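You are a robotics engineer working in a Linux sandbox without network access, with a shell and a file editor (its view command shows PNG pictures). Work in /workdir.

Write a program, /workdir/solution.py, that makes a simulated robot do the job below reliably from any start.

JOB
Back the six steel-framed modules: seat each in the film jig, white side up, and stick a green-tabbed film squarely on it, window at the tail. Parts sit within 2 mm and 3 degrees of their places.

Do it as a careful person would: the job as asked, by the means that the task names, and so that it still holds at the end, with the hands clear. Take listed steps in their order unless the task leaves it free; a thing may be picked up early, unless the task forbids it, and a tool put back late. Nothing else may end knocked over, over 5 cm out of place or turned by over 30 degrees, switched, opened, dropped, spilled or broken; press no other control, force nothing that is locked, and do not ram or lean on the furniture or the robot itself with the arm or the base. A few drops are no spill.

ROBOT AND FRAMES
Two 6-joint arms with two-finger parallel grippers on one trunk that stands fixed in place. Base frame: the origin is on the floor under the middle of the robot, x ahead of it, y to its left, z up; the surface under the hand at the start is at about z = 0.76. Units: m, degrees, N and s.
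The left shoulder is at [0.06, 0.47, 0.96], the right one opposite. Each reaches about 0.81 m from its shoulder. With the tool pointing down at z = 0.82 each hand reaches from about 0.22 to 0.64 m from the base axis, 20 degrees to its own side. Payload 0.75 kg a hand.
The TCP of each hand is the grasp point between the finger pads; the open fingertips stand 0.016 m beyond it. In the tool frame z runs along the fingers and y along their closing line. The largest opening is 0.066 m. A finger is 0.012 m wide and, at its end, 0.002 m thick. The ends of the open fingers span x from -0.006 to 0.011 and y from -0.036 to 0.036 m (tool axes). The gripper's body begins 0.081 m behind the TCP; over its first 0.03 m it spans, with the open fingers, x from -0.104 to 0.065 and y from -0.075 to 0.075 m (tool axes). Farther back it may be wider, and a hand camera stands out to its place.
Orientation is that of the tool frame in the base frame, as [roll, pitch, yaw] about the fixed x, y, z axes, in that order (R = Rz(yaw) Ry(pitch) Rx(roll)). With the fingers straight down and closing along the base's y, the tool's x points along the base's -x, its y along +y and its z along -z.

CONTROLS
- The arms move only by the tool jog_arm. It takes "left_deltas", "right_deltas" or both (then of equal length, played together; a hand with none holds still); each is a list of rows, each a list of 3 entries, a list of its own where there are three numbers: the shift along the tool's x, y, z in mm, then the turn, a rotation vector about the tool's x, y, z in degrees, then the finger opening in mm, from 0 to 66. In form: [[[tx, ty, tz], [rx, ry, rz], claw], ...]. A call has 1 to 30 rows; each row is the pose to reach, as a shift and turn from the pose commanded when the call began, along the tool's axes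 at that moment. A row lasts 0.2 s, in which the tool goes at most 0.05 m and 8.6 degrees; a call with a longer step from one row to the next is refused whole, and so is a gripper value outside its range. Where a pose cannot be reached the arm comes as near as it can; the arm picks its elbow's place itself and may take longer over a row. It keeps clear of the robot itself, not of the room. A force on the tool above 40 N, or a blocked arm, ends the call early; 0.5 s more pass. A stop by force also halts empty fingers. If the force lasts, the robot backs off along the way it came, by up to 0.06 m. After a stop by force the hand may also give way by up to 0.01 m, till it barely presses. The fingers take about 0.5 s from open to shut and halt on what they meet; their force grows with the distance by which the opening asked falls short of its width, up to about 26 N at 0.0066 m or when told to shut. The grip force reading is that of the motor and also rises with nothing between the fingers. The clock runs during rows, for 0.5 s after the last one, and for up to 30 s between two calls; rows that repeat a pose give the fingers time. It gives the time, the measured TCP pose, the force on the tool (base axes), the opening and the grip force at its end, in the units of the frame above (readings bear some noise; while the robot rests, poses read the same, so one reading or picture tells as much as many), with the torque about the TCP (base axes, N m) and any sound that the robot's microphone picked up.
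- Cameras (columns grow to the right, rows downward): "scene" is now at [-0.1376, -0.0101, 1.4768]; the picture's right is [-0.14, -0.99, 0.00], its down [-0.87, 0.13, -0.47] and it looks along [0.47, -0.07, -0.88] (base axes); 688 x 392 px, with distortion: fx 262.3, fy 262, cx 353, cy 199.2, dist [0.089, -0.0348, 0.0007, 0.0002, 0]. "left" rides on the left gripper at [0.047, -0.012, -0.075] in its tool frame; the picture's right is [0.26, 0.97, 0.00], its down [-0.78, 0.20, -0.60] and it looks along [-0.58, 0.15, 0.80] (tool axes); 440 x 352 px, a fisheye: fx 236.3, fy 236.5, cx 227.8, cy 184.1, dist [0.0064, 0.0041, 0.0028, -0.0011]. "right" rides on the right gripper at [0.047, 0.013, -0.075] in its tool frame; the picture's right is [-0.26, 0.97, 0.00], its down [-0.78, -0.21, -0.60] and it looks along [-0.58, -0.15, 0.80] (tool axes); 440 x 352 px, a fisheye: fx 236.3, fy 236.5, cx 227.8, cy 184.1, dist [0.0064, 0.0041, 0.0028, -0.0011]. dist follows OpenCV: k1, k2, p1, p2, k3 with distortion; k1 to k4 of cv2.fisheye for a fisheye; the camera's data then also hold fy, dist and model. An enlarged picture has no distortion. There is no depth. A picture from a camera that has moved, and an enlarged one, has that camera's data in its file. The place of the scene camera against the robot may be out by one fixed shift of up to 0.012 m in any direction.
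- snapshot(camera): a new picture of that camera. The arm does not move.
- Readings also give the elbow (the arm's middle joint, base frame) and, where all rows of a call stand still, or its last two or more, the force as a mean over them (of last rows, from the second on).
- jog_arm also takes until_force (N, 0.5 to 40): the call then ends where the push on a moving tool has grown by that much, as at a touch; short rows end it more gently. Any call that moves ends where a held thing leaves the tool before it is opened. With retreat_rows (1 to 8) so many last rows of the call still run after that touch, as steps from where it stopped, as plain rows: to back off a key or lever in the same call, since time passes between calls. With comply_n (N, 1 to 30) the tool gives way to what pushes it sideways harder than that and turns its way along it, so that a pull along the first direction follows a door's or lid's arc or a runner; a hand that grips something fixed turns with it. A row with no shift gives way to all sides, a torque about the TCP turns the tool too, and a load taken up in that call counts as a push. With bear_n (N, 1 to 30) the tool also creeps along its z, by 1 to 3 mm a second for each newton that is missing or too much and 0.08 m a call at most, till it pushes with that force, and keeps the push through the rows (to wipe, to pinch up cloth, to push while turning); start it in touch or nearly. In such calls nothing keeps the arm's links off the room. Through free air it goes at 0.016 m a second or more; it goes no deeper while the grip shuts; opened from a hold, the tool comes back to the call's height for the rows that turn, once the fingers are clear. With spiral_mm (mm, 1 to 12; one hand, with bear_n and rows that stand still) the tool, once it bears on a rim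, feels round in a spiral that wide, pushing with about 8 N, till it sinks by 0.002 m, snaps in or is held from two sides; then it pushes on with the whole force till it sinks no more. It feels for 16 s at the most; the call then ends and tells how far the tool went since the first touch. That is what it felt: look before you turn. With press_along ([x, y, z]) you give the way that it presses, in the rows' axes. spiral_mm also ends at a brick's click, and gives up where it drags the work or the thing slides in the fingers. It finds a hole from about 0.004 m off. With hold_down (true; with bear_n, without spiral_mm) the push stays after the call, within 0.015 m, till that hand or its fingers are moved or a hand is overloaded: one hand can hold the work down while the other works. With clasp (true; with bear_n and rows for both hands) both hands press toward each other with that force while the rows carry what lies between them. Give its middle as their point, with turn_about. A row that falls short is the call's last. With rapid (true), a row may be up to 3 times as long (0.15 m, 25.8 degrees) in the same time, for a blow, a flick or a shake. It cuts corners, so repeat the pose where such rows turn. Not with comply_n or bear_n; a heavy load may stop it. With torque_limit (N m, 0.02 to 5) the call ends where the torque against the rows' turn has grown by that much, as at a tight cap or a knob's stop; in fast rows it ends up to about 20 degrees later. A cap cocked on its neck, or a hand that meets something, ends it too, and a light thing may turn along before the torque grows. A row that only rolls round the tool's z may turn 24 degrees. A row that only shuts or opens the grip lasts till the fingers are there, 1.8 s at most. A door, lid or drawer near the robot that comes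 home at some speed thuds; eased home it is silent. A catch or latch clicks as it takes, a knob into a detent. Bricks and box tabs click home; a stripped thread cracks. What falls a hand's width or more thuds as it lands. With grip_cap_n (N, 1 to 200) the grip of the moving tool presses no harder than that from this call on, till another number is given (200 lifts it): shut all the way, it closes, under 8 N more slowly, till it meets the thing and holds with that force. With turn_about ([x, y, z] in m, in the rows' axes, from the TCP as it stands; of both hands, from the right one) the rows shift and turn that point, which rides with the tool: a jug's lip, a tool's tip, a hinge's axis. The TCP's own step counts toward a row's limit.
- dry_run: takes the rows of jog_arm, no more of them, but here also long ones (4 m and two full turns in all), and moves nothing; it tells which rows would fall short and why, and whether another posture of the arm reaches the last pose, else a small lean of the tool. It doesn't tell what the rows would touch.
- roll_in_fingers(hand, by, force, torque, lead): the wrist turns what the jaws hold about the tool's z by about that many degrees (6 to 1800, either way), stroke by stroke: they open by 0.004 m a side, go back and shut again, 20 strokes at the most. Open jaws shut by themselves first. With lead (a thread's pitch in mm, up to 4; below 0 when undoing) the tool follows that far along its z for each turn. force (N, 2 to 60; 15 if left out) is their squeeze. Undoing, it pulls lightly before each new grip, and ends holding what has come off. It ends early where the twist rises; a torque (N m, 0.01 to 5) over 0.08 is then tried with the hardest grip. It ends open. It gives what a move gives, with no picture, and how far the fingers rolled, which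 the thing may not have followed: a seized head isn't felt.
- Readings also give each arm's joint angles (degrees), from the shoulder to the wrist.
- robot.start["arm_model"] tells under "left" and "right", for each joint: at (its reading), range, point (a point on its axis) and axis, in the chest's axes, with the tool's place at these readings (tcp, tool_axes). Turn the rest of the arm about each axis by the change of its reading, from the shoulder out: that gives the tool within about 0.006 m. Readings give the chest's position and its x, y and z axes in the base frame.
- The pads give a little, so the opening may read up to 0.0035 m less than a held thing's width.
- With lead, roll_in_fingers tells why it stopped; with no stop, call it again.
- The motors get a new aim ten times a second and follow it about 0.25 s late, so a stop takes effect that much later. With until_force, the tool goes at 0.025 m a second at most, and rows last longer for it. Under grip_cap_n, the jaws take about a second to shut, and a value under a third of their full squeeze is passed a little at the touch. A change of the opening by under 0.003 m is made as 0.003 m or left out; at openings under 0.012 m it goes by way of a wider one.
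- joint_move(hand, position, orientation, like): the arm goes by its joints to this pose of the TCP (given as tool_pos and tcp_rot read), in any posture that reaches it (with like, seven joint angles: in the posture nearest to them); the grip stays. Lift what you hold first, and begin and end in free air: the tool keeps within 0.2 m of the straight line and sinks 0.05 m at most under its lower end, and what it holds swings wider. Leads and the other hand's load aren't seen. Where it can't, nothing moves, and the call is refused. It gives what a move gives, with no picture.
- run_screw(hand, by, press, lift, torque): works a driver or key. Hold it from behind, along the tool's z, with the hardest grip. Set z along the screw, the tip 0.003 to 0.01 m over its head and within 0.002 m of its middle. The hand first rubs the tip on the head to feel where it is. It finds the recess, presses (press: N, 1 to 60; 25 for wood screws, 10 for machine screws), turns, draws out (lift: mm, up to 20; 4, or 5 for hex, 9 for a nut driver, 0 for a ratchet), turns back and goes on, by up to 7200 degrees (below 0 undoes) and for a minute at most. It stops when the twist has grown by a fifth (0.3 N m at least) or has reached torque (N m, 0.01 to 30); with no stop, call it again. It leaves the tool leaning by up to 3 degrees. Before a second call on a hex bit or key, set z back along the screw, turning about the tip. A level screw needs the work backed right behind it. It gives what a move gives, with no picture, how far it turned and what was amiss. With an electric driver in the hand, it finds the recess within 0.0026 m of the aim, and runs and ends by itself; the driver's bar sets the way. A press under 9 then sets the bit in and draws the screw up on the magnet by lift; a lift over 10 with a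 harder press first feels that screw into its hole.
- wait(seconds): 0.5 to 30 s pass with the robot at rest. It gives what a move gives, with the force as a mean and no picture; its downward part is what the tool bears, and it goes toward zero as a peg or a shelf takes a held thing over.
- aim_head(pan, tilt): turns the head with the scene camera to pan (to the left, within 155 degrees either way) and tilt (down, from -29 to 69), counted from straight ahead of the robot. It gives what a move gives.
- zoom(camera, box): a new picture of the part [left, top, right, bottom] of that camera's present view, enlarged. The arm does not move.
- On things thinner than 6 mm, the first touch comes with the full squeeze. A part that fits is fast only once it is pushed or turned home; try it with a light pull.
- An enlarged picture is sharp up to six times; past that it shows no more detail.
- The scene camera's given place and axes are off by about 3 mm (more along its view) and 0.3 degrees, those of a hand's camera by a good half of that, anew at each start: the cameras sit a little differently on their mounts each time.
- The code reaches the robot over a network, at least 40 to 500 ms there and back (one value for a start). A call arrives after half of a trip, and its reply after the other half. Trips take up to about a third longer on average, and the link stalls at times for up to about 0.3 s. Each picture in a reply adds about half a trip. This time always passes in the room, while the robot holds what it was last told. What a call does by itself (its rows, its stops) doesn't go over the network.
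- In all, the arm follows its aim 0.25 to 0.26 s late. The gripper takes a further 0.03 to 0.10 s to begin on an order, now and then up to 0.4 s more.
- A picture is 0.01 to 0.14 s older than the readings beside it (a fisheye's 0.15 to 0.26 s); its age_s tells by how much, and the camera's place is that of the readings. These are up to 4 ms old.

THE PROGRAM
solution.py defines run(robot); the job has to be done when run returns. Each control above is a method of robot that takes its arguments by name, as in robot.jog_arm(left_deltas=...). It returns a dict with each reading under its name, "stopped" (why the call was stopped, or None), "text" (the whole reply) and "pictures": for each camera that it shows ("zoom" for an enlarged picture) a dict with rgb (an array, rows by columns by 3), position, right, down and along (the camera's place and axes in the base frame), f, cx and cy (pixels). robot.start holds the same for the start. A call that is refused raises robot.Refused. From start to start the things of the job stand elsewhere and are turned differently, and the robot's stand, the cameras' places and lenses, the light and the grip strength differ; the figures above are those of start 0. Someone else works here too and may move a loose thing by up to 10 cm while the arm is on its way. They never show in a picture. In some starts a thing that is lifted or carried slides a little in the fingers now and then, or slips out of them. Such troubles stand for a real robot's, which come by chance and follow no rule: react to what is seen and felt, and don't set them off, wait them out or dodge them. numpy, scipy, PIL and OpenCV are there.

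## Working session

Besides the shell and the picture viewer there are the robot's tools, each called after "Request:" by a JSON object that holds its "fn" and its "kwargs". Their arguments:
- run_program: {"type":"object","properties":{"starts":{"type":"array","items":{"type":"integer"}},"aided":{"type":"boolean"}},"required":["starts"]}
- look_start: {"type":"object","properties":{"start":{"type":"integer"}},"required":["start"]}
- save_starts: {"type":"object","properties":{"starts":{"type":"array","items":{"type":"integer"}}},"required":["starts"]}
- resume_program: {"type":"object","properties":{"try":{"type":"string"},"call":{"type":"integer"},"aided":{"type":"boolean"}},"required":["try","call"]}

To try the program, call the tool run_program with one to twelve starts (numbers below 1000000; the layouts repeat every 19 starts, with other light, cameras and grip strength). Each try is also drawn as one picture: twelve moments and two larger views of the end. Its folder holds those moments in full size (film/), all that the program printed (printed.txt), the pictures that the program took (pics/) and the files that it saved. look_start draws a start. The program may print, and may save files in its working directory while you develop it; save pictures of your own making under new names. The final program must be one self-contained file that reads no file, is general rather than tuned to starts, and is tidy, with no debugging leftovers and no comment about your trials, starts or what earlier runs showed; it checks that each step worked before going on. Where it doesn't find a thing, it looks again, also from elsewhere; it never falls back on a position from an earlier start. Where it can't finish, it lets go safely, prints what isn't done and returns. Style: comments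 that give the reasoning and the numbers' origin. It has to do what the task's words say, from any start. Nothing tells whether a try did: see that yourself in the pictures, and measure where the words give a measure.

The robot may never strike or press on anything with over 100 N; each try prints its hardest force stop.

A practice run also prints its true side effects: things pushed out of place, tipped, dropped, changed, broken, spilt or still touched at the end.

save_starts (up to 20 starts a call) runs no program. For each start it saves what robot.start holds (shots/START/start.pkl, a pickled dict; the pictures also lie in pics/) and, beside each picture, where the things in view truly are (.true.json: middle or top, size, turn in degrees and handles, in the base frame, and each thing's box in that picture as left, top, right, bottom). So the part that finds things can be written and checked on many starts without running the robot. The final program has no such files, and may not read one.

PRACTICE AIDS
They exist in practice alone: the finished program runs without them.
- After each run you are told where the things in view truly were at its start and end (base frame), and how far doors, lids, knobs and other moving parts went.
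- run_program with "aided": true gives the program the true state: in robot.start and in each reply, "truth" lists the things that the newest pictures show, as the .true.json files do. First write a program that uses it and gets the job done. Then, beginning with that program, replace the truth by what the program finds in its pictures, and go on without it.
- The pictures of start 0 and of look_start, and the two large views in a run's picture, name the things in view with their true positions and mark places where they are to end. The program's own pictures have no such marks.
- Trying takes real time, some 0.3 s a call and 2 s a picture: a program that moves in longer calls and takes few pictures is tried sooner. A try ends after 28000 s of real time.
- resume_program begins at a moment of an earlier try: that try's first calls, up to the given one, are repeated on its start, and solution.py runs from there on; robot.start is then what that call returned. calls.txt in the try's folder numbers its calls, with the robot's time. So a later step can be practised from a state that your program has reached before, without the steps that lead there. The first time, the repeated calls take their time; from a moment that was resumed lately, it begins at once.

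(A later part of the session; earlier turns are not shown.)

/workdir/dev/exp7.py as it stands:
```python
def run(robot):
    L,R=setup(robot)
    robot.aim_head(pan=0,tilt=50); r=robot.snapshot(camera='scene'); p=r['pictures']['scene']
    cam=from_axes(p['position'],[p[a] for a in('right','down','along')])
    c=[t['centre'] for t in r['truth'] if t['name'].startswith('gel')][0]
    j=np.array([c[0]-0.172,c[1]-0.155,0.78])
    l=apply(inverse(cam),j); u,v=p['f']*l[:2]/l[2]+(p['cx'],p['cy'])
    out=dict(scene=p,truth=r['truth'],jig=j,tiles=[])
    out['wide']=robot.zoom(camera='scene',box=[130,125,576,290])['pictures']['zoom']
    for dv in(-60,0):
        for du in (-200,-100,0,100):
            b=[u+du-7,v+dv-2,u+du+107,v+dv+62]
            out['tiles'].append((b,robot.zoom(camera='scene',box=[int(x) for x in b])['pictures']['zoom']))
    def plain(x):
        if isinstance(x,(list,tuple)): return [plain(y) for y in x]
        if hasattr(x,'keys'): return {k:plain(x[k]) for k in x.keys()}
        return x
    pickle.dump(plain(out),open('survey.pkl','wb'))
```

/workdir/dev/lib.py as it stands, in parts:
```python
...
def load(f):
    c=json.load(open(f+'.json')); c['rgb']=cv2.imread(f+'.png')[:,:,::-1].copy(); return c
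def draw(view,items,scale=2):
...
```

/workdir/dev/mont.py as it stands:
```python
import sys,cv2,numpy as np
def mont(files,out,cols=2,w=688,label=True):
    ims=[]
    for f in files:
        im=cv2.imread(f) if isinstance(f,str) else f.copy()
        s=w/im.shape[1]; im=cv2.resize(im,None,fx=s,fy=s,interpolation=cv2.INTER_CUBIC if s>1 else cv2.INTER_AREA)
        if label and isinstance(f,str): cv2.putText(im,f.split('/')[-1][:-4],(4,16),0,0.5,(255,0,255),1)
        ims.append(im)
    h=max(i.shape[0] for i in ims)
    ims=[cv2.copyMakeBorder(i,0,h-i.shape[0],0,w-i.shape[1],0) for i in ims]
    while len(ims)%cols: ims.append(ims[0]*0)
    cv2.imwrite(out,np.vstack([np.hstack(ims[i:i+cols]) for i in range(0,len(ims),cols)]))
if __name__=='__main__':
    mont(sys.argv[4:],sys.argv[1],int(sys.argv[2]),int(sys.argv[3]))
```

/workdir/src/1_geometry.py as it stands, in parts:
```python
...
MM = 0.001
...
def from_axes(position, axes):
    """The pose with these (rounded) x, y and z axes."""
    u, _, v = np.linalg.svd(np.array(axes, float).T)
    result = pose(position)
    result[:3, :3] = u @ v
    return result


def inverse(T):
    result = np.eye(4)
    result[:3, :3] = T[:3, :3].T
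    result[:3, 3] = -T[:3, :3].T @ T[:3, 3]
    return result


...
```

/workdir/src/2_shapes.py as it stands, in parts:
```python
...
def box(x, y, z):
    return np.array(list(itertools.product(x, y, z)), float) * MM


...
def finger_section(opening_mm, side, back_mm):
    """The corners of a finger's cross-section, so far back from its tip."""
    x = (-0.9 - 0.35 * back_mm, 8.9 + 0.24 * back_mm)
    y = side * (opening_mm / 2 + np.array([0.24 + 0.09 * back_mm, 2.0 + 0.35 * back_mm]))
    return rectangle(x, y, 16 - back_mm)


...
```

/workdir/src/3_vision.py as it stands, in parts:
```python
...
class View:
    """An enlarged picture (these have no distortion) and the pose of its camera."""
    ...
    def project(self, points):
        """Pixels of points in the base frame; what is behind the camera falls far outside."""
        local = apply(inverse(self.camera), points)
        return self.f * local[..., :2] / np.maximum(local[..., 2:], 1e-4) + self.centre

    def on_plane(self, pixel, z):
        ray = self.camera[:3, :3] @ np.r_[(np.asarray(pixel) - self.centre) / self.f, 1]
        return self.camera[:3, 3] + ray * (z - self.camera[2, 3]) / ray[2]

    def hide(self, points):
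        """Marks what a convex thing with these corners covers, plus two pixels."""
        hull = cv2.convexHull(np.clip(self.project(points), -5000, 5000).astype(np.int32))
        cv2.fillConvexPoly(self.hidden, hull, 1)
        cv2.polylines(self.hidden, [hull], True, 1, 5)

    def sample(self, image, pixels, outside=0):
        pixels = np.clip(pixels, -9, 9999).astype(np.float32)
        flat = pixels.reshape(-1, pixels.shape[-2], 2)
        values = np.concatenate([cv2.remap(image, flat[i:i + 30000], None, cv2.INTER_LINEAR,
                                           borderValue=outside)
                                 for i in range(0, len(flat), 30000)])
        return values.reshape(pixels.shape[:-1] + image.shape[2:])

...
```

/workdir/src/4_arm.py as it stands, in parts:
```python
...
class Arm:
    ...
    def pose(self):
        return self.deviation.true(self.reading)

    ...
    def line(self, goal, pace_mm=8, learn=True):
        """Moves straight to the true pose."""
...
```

Request:
{"fn": "run_program", "kwargs": {"starts": [0], "aided": true}}

```text
start 0: the program crashed; ended at 6 s after 6 calls; force stops 0; side effects: none; picture: runs/016_start0/film.png
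truly, at the start (base frame, m): steel-framed module middle [0.344, 0.325, 0.779], turned -1.0 degrees; green-tabbed film middle [0.361, -0.214, 0.783], turned -136.0 degrees; steel-framed module middle [0.347, 0.241, 0.779], turned 0.0 degrees; green-tabbed film middle [0.374, -0.322, 0.784], turned 0.0 degrees; steel-framed module middle [0.351, 0.158, 0.779], turned 5.0 degrees; green-tabbed film middle [0.318, -0.408, 0.784], turned -146.0 degrees; steel-framed module middle [0.45, 0.342, 0.779], turned -177.0 degrees; green-tabbed film middle [0.462, -0.259, 0.784], turned 0.0 degrees; steel-framed module middle [0.453, 0.258, 0.779], turned 179.0 degrees; green-tabbed film middle [0.519, -0.352, 0.784], turned 118.0 degrees; steel-framed module middle [0.457, 0.174, 0.779], turned -178.0 degrees; green-tabbed film middle [0.463, -0.463, 0.777], turned -65.0 degrees; module holder middle [0.4, 0.25, 0.768], turned -88.0 degrees; gel pick-up stick middle [0.582, 0.105, 0.822], turned 90.0 degrees; tweezer leaf middle [0.582, -0.028, 0.767], turned to 5.0 degrees (shut 5.0, open 0.0); plastic tweezers middle [0.582, -0.022, 0.762], turned 90.0 degrees
truly, at the end (base frame, m): steel-framed module middle [0.344, 0.325, 0.779], turned -1.0 degrees; green-tabbed film middle [0.361, -0.214, 0.783], turned -136.0 degrees; steel-framed module middle [0.347, 0.241, 0.779], turned 0.0 degrees; green-tabbed film middle [0.374, -0.322, 0.784], turned 0.0 degrees; steel-framed module middle [0.351, 0.158, 0.779], turned 5.0 degrees; green-tabbed film middle [0.318, -0.408, 0.784], turned -146.0 degrees; steel-framed module middle [0.45, 0.342, 0.779], turned -177.0 degrees; green-tabbed film middle [0.462, -0.259, 0.784], turned 0.0 degrees; steel-framed module middle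 [0.453, 0.258, 0.779], turned 179.0 degrees; green-tabbed film middle [0.519, -0.352, 0.784], turned 118.0 degrees; steel-framed module middle [0.457, 0.174, 0.779], turned -178.0 degrees; green-tabbed film middle [0.463, -0.463, 0.777], turned -65.0 degrees; spent liner middle [0.45, 0.541, 0.761], its own corners [[0.526, 0.424, 0.762], [0.542, 0.645, 0.763], [0.374, 0.657, 0.76], [0.358, 0.436, 0.765]], 100% lying open; spent liner middle [0.459, 0.529, 0.761], its own corners [[0.458, 0.389, 0.763], [0.594, 0.565, 0.762], [0.461, 0.667, 0.77], [0.325, 0.492, 0.76]], 100% lying open; spent liner middle [0.475, 0.515, 0.76], its own corners [[0.514, 0.381, 0.76], [0.593, 0.588, 0.761], [0.436, 0.649, 0.761], [0.357, 0.441, 0.76]], 100% lying open; module holder middle [0.4, 0.25, 0.768], turned -88.0 degrees
truly, parts that move: tweezer leaf turns from 5 (shut) to 0 (open) degrees: 5 at the start, 5 to 5 on the way, 5 at the end
Traceback (most recent call last):
  File "solution.py", line 740, in run
    c=[t['centre'] for t in r['truth'] if t['name'].startswith('gel')][0]
      ~~~~~~~~~~~~~~~~~~~~~~~~~~~~~~~~~~~~~~~~~~~~~~~~~~~~~~~~~~~~~~~~^^^
IndexError: list index out of range
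```

```bash
cd /workdir; d=$(ls -d runs/*_start0 | tail -1); ls $d $d/pics; python3 dev/mont.py v/a.png 3 560 $d/pics/*zoom.png
```

```text
runs/016_start0:
calls.txt
film
film.png
pics
printed.txt
solution.py

runs/016_start0/pics:
000_left.json
000_left.png
000_right.json
000_right.png
000_scene.json
000_scene.png
001_zoom.json
001_zoom.png
003_zoom.json
003_zoom.png
007_scene.json
007_scene.png
```

```bash
cd /workdir && python3 - <<'E'
s=open('dev/exp7.py').read()
s=s.replace("for t in r['truth'] if t['name'].startswith('gel')][0]","for t in r['truth'] if t['name'].startswith('module holder')][0]").replace("c[0]-0.172,c[1]-0.155","c[0]+0.005,c[1]-0.295")
open('dev/exp7.py','w').write(s)
E
cat src/[1-4]_*.py dev/devhead.py dev/expc.py dev/exp7.py > solution.py; rm -rf runs/016*
```

```text
(no output)
```

Request:
{"fn": "run_program", "kwargs": {"starts": [0], "aided": true}}

```text
start 0: the program ran to its end; ended at 10 s after 15 calls; force stops 0; side effects: none; picture: runs/017_start0/film.png
truly, at the start (base frame, m): steel-framed module middle [0.344, 0.325, 0.779], turned -1.0 degrees; green-tabbed film middle [0.361, -0.214, 0.783], turned -136.0 degrees; steel-framed module middle [0.347, 0.241, 0.779], turned 0.0 degrees; green-tabbed film middle [0.374, -0.322, 0.784], turned 0.0 degrees; steel-framed module middle [0.351, 0.158, 0.779], turned 5.0 degrees; green-tabbed film middle [0.318, -0.408, 0.784], turned -146.0 degrees; steel-framed module middle [0.45, 0.342, 0.779], turned -177.0 degrees; green-tabbed film middle [0.462, -0.259, 0.784], turned 0.0 degrees; steel-framed module middle [0.453, 0.258, 0.779], turned 179.0 degrees; green-tabbed film middle [0.519, -0.352, 0.784], turned 118.0 degrees; steel-framed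 module middle [0.457, 0.174, 0.779], turned -178.0 degrees; green-tabbed film middle [0.463, -0.463, 0.777], turned -65.0 degrees; module holder middle [0.4, 0.25, 0.768], turned -88.0 degrees; gel pick-up stick middle [0.582, 0.105, 0.822], turned 90.0 degrees; tweezer leaf middle [0.582, -0.028, 0.767], turned to 5.0 degrees (shut 5.0, open 0.0); plastic tweezers middle [0.582, -0.022, 0.762], turned 90.0 degrees
truly, at the end (base frame, m): steel-framed module middle [0.344, 0.325, 0.779], turned -1.0 degrees; green-tabbed film middle [0.361, -0.214, 0.783], turned -136.0 degrees; steel-framed module middle [0.347, 0.241, 0.779], turned 0.0 degrees; green-tabbed film middle [0.374, -0.322, 0.784], turned 0.0 degrees; steel-framed module middle [0.351, 0.158, 0.779], turned 5.0 degrees; green-tabbed film middle [0.318, -0.408, 0.784], turned -146.0 degrees; steel-framed module middle [0.45, 0.342, 0.779], turned -177.0 degrees; green-tabbed film middle [0.462, -0.259, 0.784], turned 0.0 degrees; steel-framed module middle [0.453, 0.258, 0.779], turned 179.0 degrees; green-tabbed film middle [0.519, -0.352, 0.784], turned 118.0 degrees; steel-framed module middle [0.457, 0.174, 0.779], turned -178.0 degrees; green-tabbed film middle [0.463, -0.463, 0.777], turned -65.0 degrees; spent liner middle [0.45, 0.541, 0.761], its own corners [[0.526, 0.424, 0.762], [0.542, 0.645, 0.763], [0.374, 0.657, 0.76], [0.358, 0.436, 0.765]], 100% lying open; spent liner middle [0.459, 0.529, 0.761], its own corners [[0.458, 0.389, 0.763], [0.594, 0.565, 0.762], [0.461, 0.667, 0.77], [0.325, 0.492, 0.76]], 100% lying open; spent liner middle [0.475, 0.515, 0.76], its own corners [[0.514, 0.381, 0.76], [0.593, 0.588, 0.761], [0.436, 0.649, 0.761], [0.357, 0.441, 0.76]], 100% lying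 open; module holder middle [0.4, 0.25, 0.768], turned -88.0 degrees
truly, parts that move: tweezer leaf turns from 5 (shut) to 0 (open) degrees: 5 at the start, 5 to 5 on the way, 5 at the end
```

```bash
cd /workdir; d=$(ls -d runs/*_start0 | tail -1); ls $d; python3 dev/mont.py v/a.png 3 560 $(ls $d/pics/*zoom.png | tail -9)
```

```text
calls.txt
film
film.png
pics
printed.txt
solution.py
survey.pkl
```

View /workdir/v/a.png

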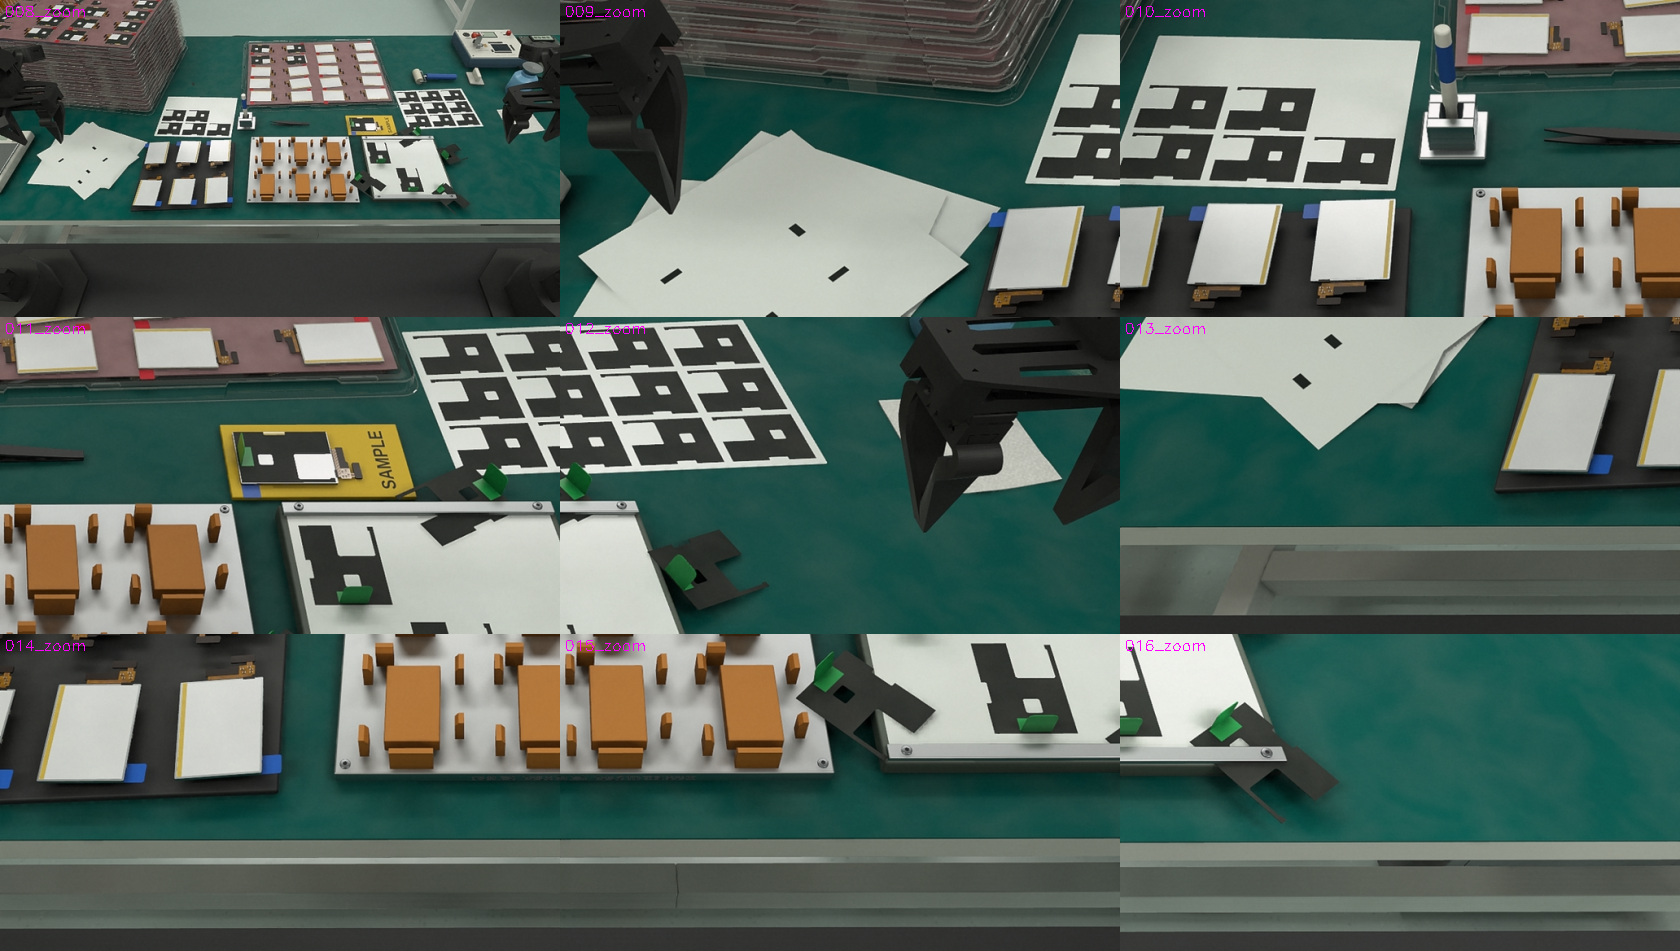

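```bash
cd /workdir && cp runs/017_start0/survey.pkl dev/survey0.pkl && python3 - <<'E'
import pickle,numpy as np,cv2,sys
sys.path.insert(0,'dev')
from lib import *
d=pickle.load(open('dev/survey0.pkl','rb'))
print({k:(v if k!='rgb' else v.shape) for k,v in d['wide'].items()})
print(d['tiles'][0][0],{k:(v if k!='rgb' else v.shape) for k,v in d['tiles'][0][1].items()})
print({k:(v if k!='rgb' else v.shape) for k,v in d['scene'].items()})
ims=[]
for p in (d['wide'],d['tiles'][2][1],d['tiles'][3][1]):
    v=View(p); c=v.colours
    ims.append(np.clip(v.rgb,0,255).astype(np.uint8)[:,:,::-1])
    ims.append((np.dstack([c['blue'],c['green'],c['orange']])*255).astype(np.uint8))
    ims.append((np.dstack([c['black'],c['light'],c['yellow']])*255).astype(np.uint8))
mont(ims,'v/a.png',3,560)
E
```

```text
{'position': array([-0.12, -0.  ,  1.49]), 'right': array([-0., -1.,  0.]), 'down': array([-0.77,  0.  , -0.64]), 'along': array([ 0.64, -0.  , -0.77]), 'f': 422.4, 'cx': 344.1, 'cy': 181.2, 'age_s': 0.024, 'rgb': (389, 688, 3)}
[np.float64(159.3082224470782), np.float64(153.6995833713633), np.float64(273.3082224470782), np.float64(217.6995833713633)] {'position': array([-0.12, -0.  ,  1.49]), 'right': array([-0., -1.,  0.]), 'down': array([-0.77,  0.  , -0.64]), 'along': array([ 0.64, -0.  , -0.77]), 'f': 1605.9, 'cx': 1159.5, 'cy': 280.5, 'age_s': 0.034, 'rgb': (389, 688, 3)}
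{'position': array([-0.12, -0.  ,  1.49]), 'right': array([-0., -1.,  0.]), 'down': array([-0.77,  0.  , -0.64]), 'along': array([ 0.64, -0.  , -0.77]), 'f': 262.3, 'cx': 353.0, 'cy': 199.2, 'fy': 262.0, 'dist': array([ 0.09, -0.03,  0.  ,  0.  ,  0.  ]), 'model': 'radial', 'age_s': 0.025, 'rgb': (392, 688, 3)}
```

View /workdir/v/a.png

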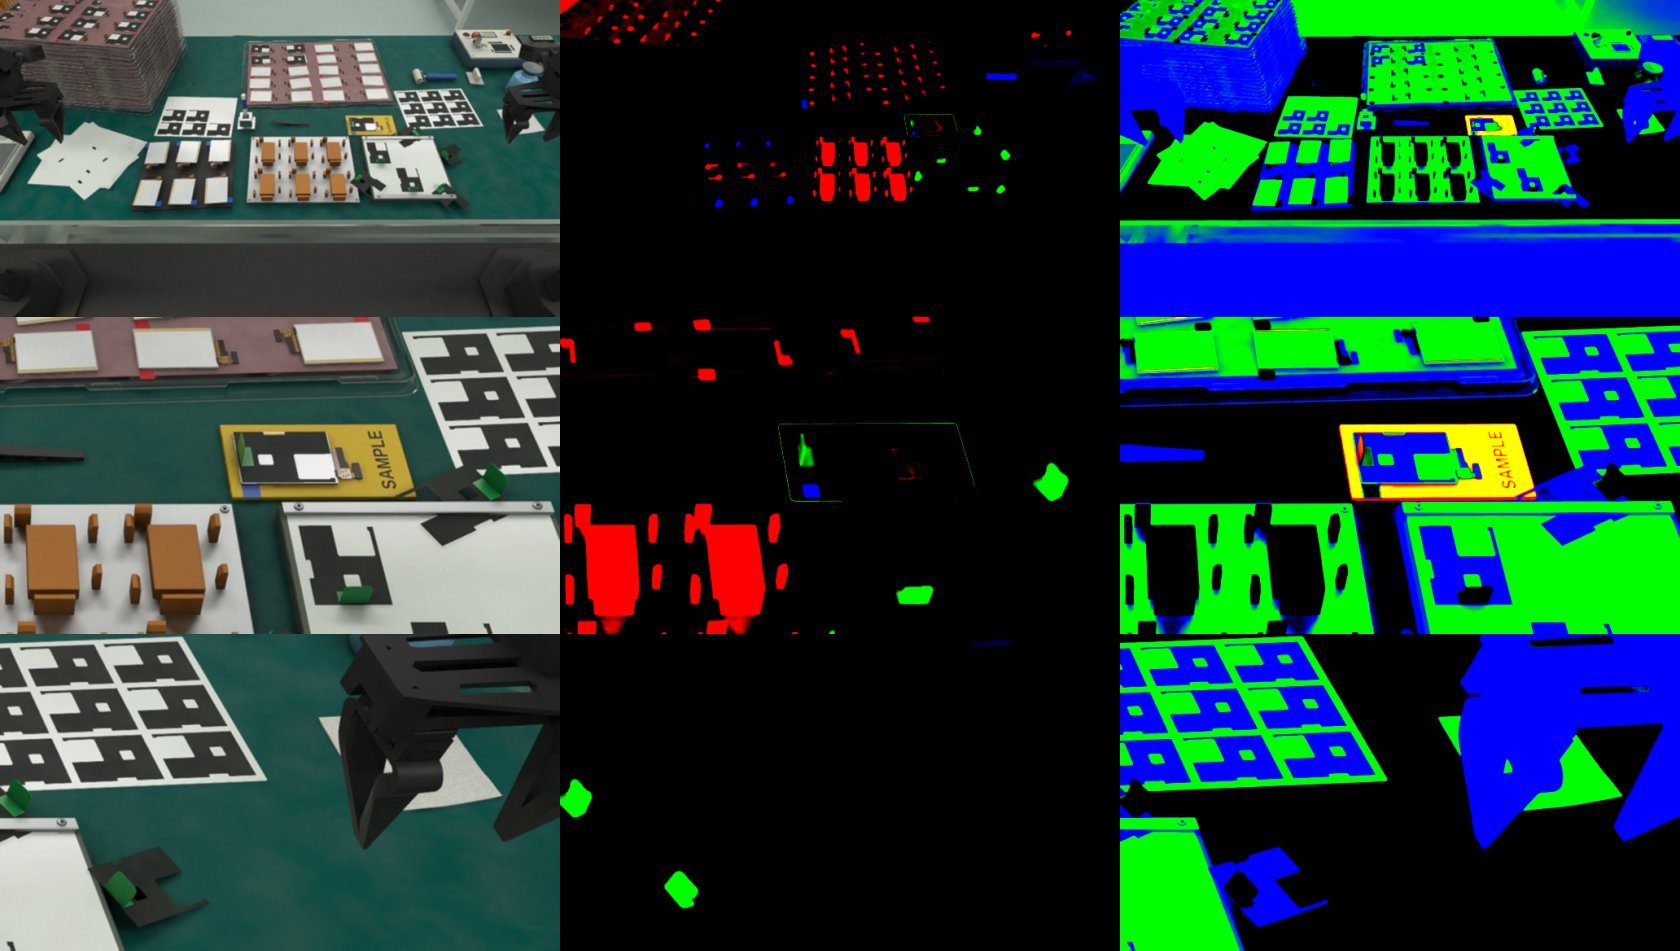

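```bash
cd /workdir && cat > dev/fake.py <<'E'
import pickle,numpy as np,cv2
class Fake:
    """replays scene zooms from a mosaic"""
    def __init__(s,f='/workdir/dev/survey0.pkl',start=0):
        s.d=pickle.load(open(f,'rb')); s.start=pickle.load(open(f'/workdir/shots/{start}/start.pkl','rb')); s.n=0
    def aim_head(s,**k): return {}
    def snapshot(s,camera): return {'pictures':{'scene':s.d['scene']}}
    def zoom(s,camera,box):
        s.n+=1; p=s.d['scene']; l,t,r,b=box; f=p['f']*min(688/(r-l),389/(b-t))
        cx=344-((l+r)/2-p['cx'])/p['f']*f; cy=194-((t+b)/2-p['cy'])/p['f']*f
        out=np.zeros((389,688,3),np.uint8)
        for q in [s.d['wide']]+[q for _,q in s.d['tiles']]:
            k=f/q['f']; M=np.array([[k,0,cx-k*q['cx']],[0,k,cy-k*q['cy']]]); src=q['rgb'] if k>0.8 else cv2.GaussianBlur(q['rgb'],(0,0),0.35/k)
            m=cv2.warpAffine(np.ones((389,688),np.float32),M,(688,389))>0.999
            out[m]=cv2.warpAffine(src,M,(688,389),flags=cv2.INTER_CUBIC,borderMode=cv2.BORDER_REPLICATE)[m]
        return {'pictures':{'zoom':dict(s.d['wide'],rgb=out,f=f,cx=cx,cy=cy)}}
E
python3 - <<'E'
import sys; sys.path.insert(0,'dev')
from lib import *
from fake import Fake
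F=Fake(); v=View(F.d['wide'])
xs=np.arange(0.95,0.2,-0.0015); ys=np.arange(0.75,-0.75,-0.0015)
P=np.stack([*np.meshgrid(xs,ys,indexing='ij'),np.full((len(xs),len(ys)),0.76)],-1)
im=np.clip(v.sample(v.rgb,v.project(P)),0,255).astype(np.uint8)[:,:,::-1].copy()
for x in np.arange(0.3,0.95,0.1): r=int((0.95-x)/0.0015); cv2.line(im,(0,r),(999,r),(0,0,255),1); cv2.putText(im,f'{x:.1f}',(2,r),0,0.4,(0,255,255))
for y in np.arange(-0.7,0.75,0.1): c=int((0.75-y)/0.0015); cv2.line(im,(c,0),(c,499),(0,0,255),1); cv2.putText(im,f'{y:.1f}',(c,490),0,0.4,(0,255,255))
a=cv2.imread('runs/014_start0/o05_lifted.jpg'); b=cv2.imread('runs/014_start0/o12_closed.jpg')
ims=[cv2.resize(x,(500,int(500*x.shape[0]/x.shape[1]))) for x in(a,b)]
cv2.imwrite('v/a.png',np.vstack([im,np.hstack(ims)])); print(a.shape)
E
ls runs/014_start0/film
```

```text
(880, 880, 3)
00_0s.png
01_16s.png
02_29s.png
03_41s.png
04_53s.png
05_68s.png
06_81s.png
07_99s.png
08_111s.png
09_124s.png
10_140s.png
11_153s.png
```

View /workdir/v/a.png

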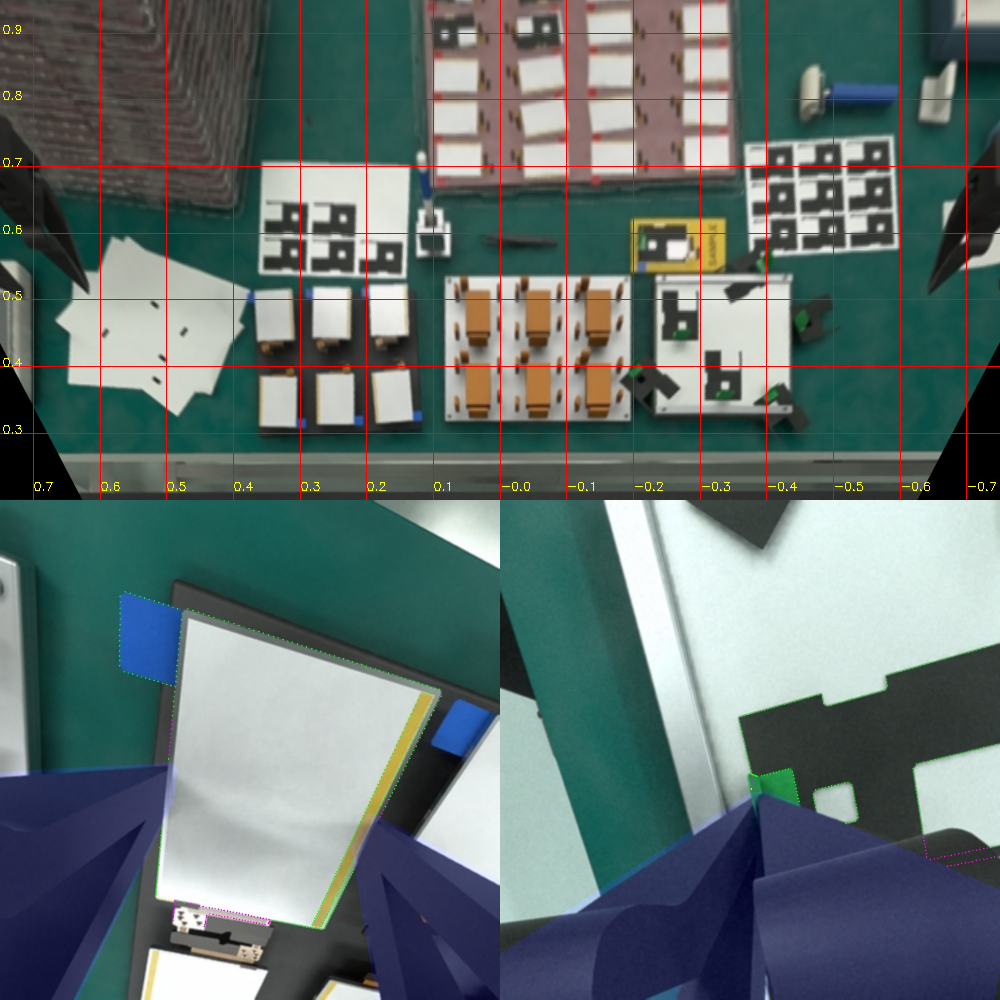

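```bash
cd /workdir && python3 - <<'E'
import sys; sys.path.insert(0,'dev')
from lib import *
im=cv2.imread('runs/014_start0/film/05_68s.png'); print(im.shape)
ims=[im]
# knuckle: overlay candidate on closed and open fingers
for f,w in(('runs/014_start0/pics/'+sorted(x for x in __import__('os').listdir('runs/014_start0/pics') if 'zoom.png' in x)[13][:-4],0),('runs/014_start0/pics/003_zoom',66)):
    c=load(f); v=View(c)
    s=load('runs/014_start0/pics/000_right'); cam=from_axes(s['position'],[s[a] for a in('right','down','along')])
    T=pose((0.33,-0.1233,0.9995),Rotation.from_euler('xyz',[-179.3,-0.6,-179.8],degrees=True).as_rotvec()); v.camera=inverse(T)@cam
    for side in(-1,1):
        v.hide(np.vstack([finger_section(w,side,b) for b in(0,70)])*MM)
        v.hide(box((20,31),(side*(w/2+2),side*(w/2+26)),(-40,-62)))
    ims.append(draw(v,[]))
mont(ims,'v/a.png',3,600)
E
```

```text
(400, 640, 3)
```

View /workdir/v/a.png

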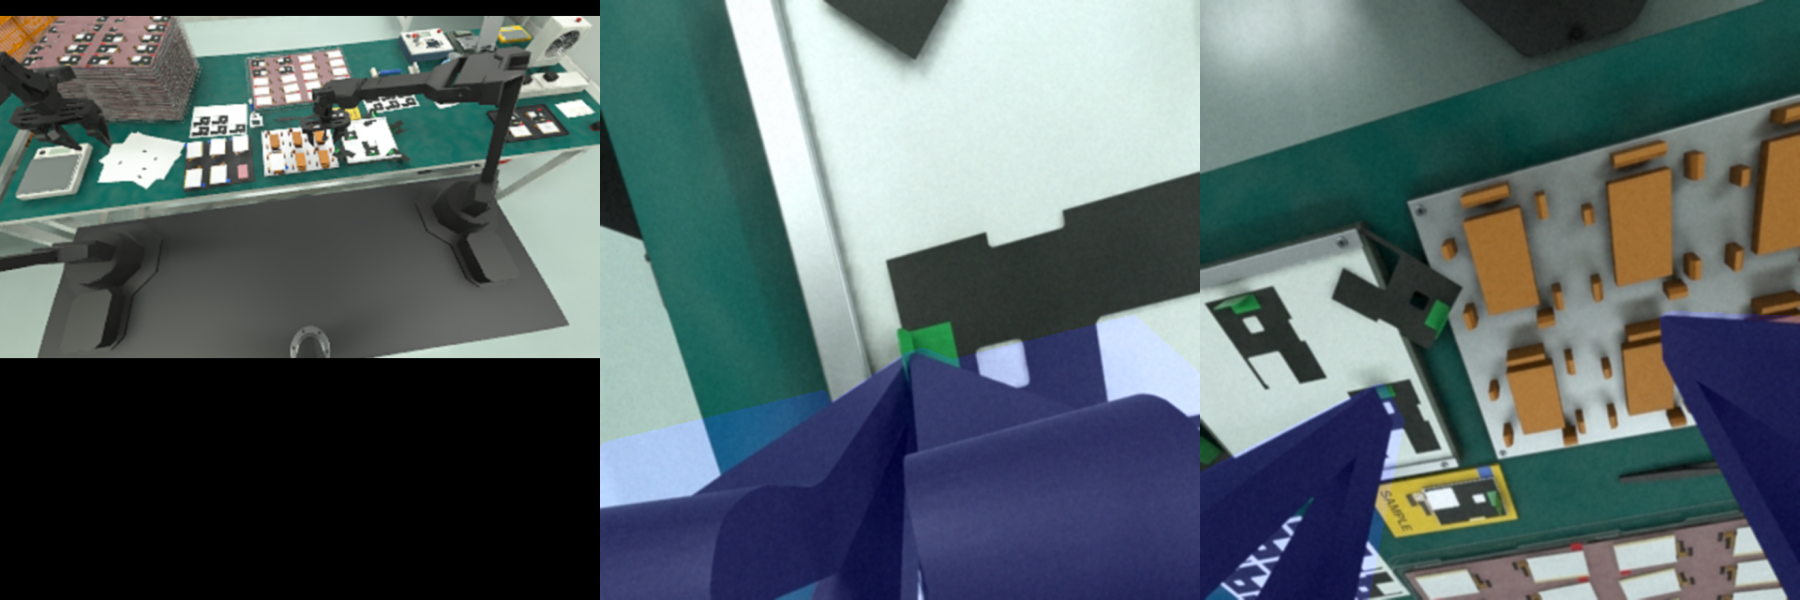

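```bash
cd /workdir && python3 - <<'E'
import sys,os; sys.path.insert(0,'dev')
from lib import *
f='runs/014_start0/pics/'+sorted(x for x in os.listdir('runs/014_start0/pics') if 'zoom.png' in x)[13][:-4]
v=View(load(f)); s=load('runs/014_start0/pics/000_right'); cam=from_axes(s['position'],[s[a] for a in('right','down','along')])
T=pose((0.33,-0.1233,0.9995),Rotation.from_euler('xyz',[-179.3,-0.6,-179.8],degrees=True).as_rotvec()); v.camera=inverse(T)@cam
for px in[(305,455),(540,393),(600,425),(170,487),(0,520)]:
    print(px,[ (v.on_plane(np.array(px)*440/600,z*MM)*1000).round(1).tolist() for z in(-42,-46,-50)])
# pad picture: any hand picture that shows pink
for x in sorted(os.listdir('runs/014_start0/pics')):
    if 'zoom.png' in x:
        im=cv2.imread('runs/014_start0/pics/'+x).astype(int); b,g,r=im[...,0],im[...,1],im[...,2]; m=(r>g+25)&(abs(b-g)<20)&(r>110); print(x[:3],m.sum(),end='; ')
E
```

```text
(305, 455) [[23.6, 3.9, -42.0], [26.5, 4.9, -46.0], [29.4, 5.9, -50.0]]
(540, 393) [[24.9, 26.0, -42.0], [27.6, 24.3, -46.0], [30.3, 22.7, -50.0]]
(600, 425) [[20.0, 31.5, -42.0], [23.3, 29.2, -46.0], [26.6, 26.9, -50.0]]
(170, 487) [[23.2, -10.8, -42.0], [26.1, -8.1, -46.0], [29.0, -5.3, -50.0]]
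(0, 520) [[23.6, -31.3, -42.0], [26.4, -26.1, -46.0], [29.3, -20.9, -50.0]]
001 1080; 003 136; 008 2; 011 0; 013 0; 020 0; 023 0; 030 0; 038 0; 041 0; 049 0; 052 0; 058 0; 065 0; 067 0; 075 0; 081 0; 084 147; 090 100; 097 3133; 101 304; 104 0; 109 0; 
```

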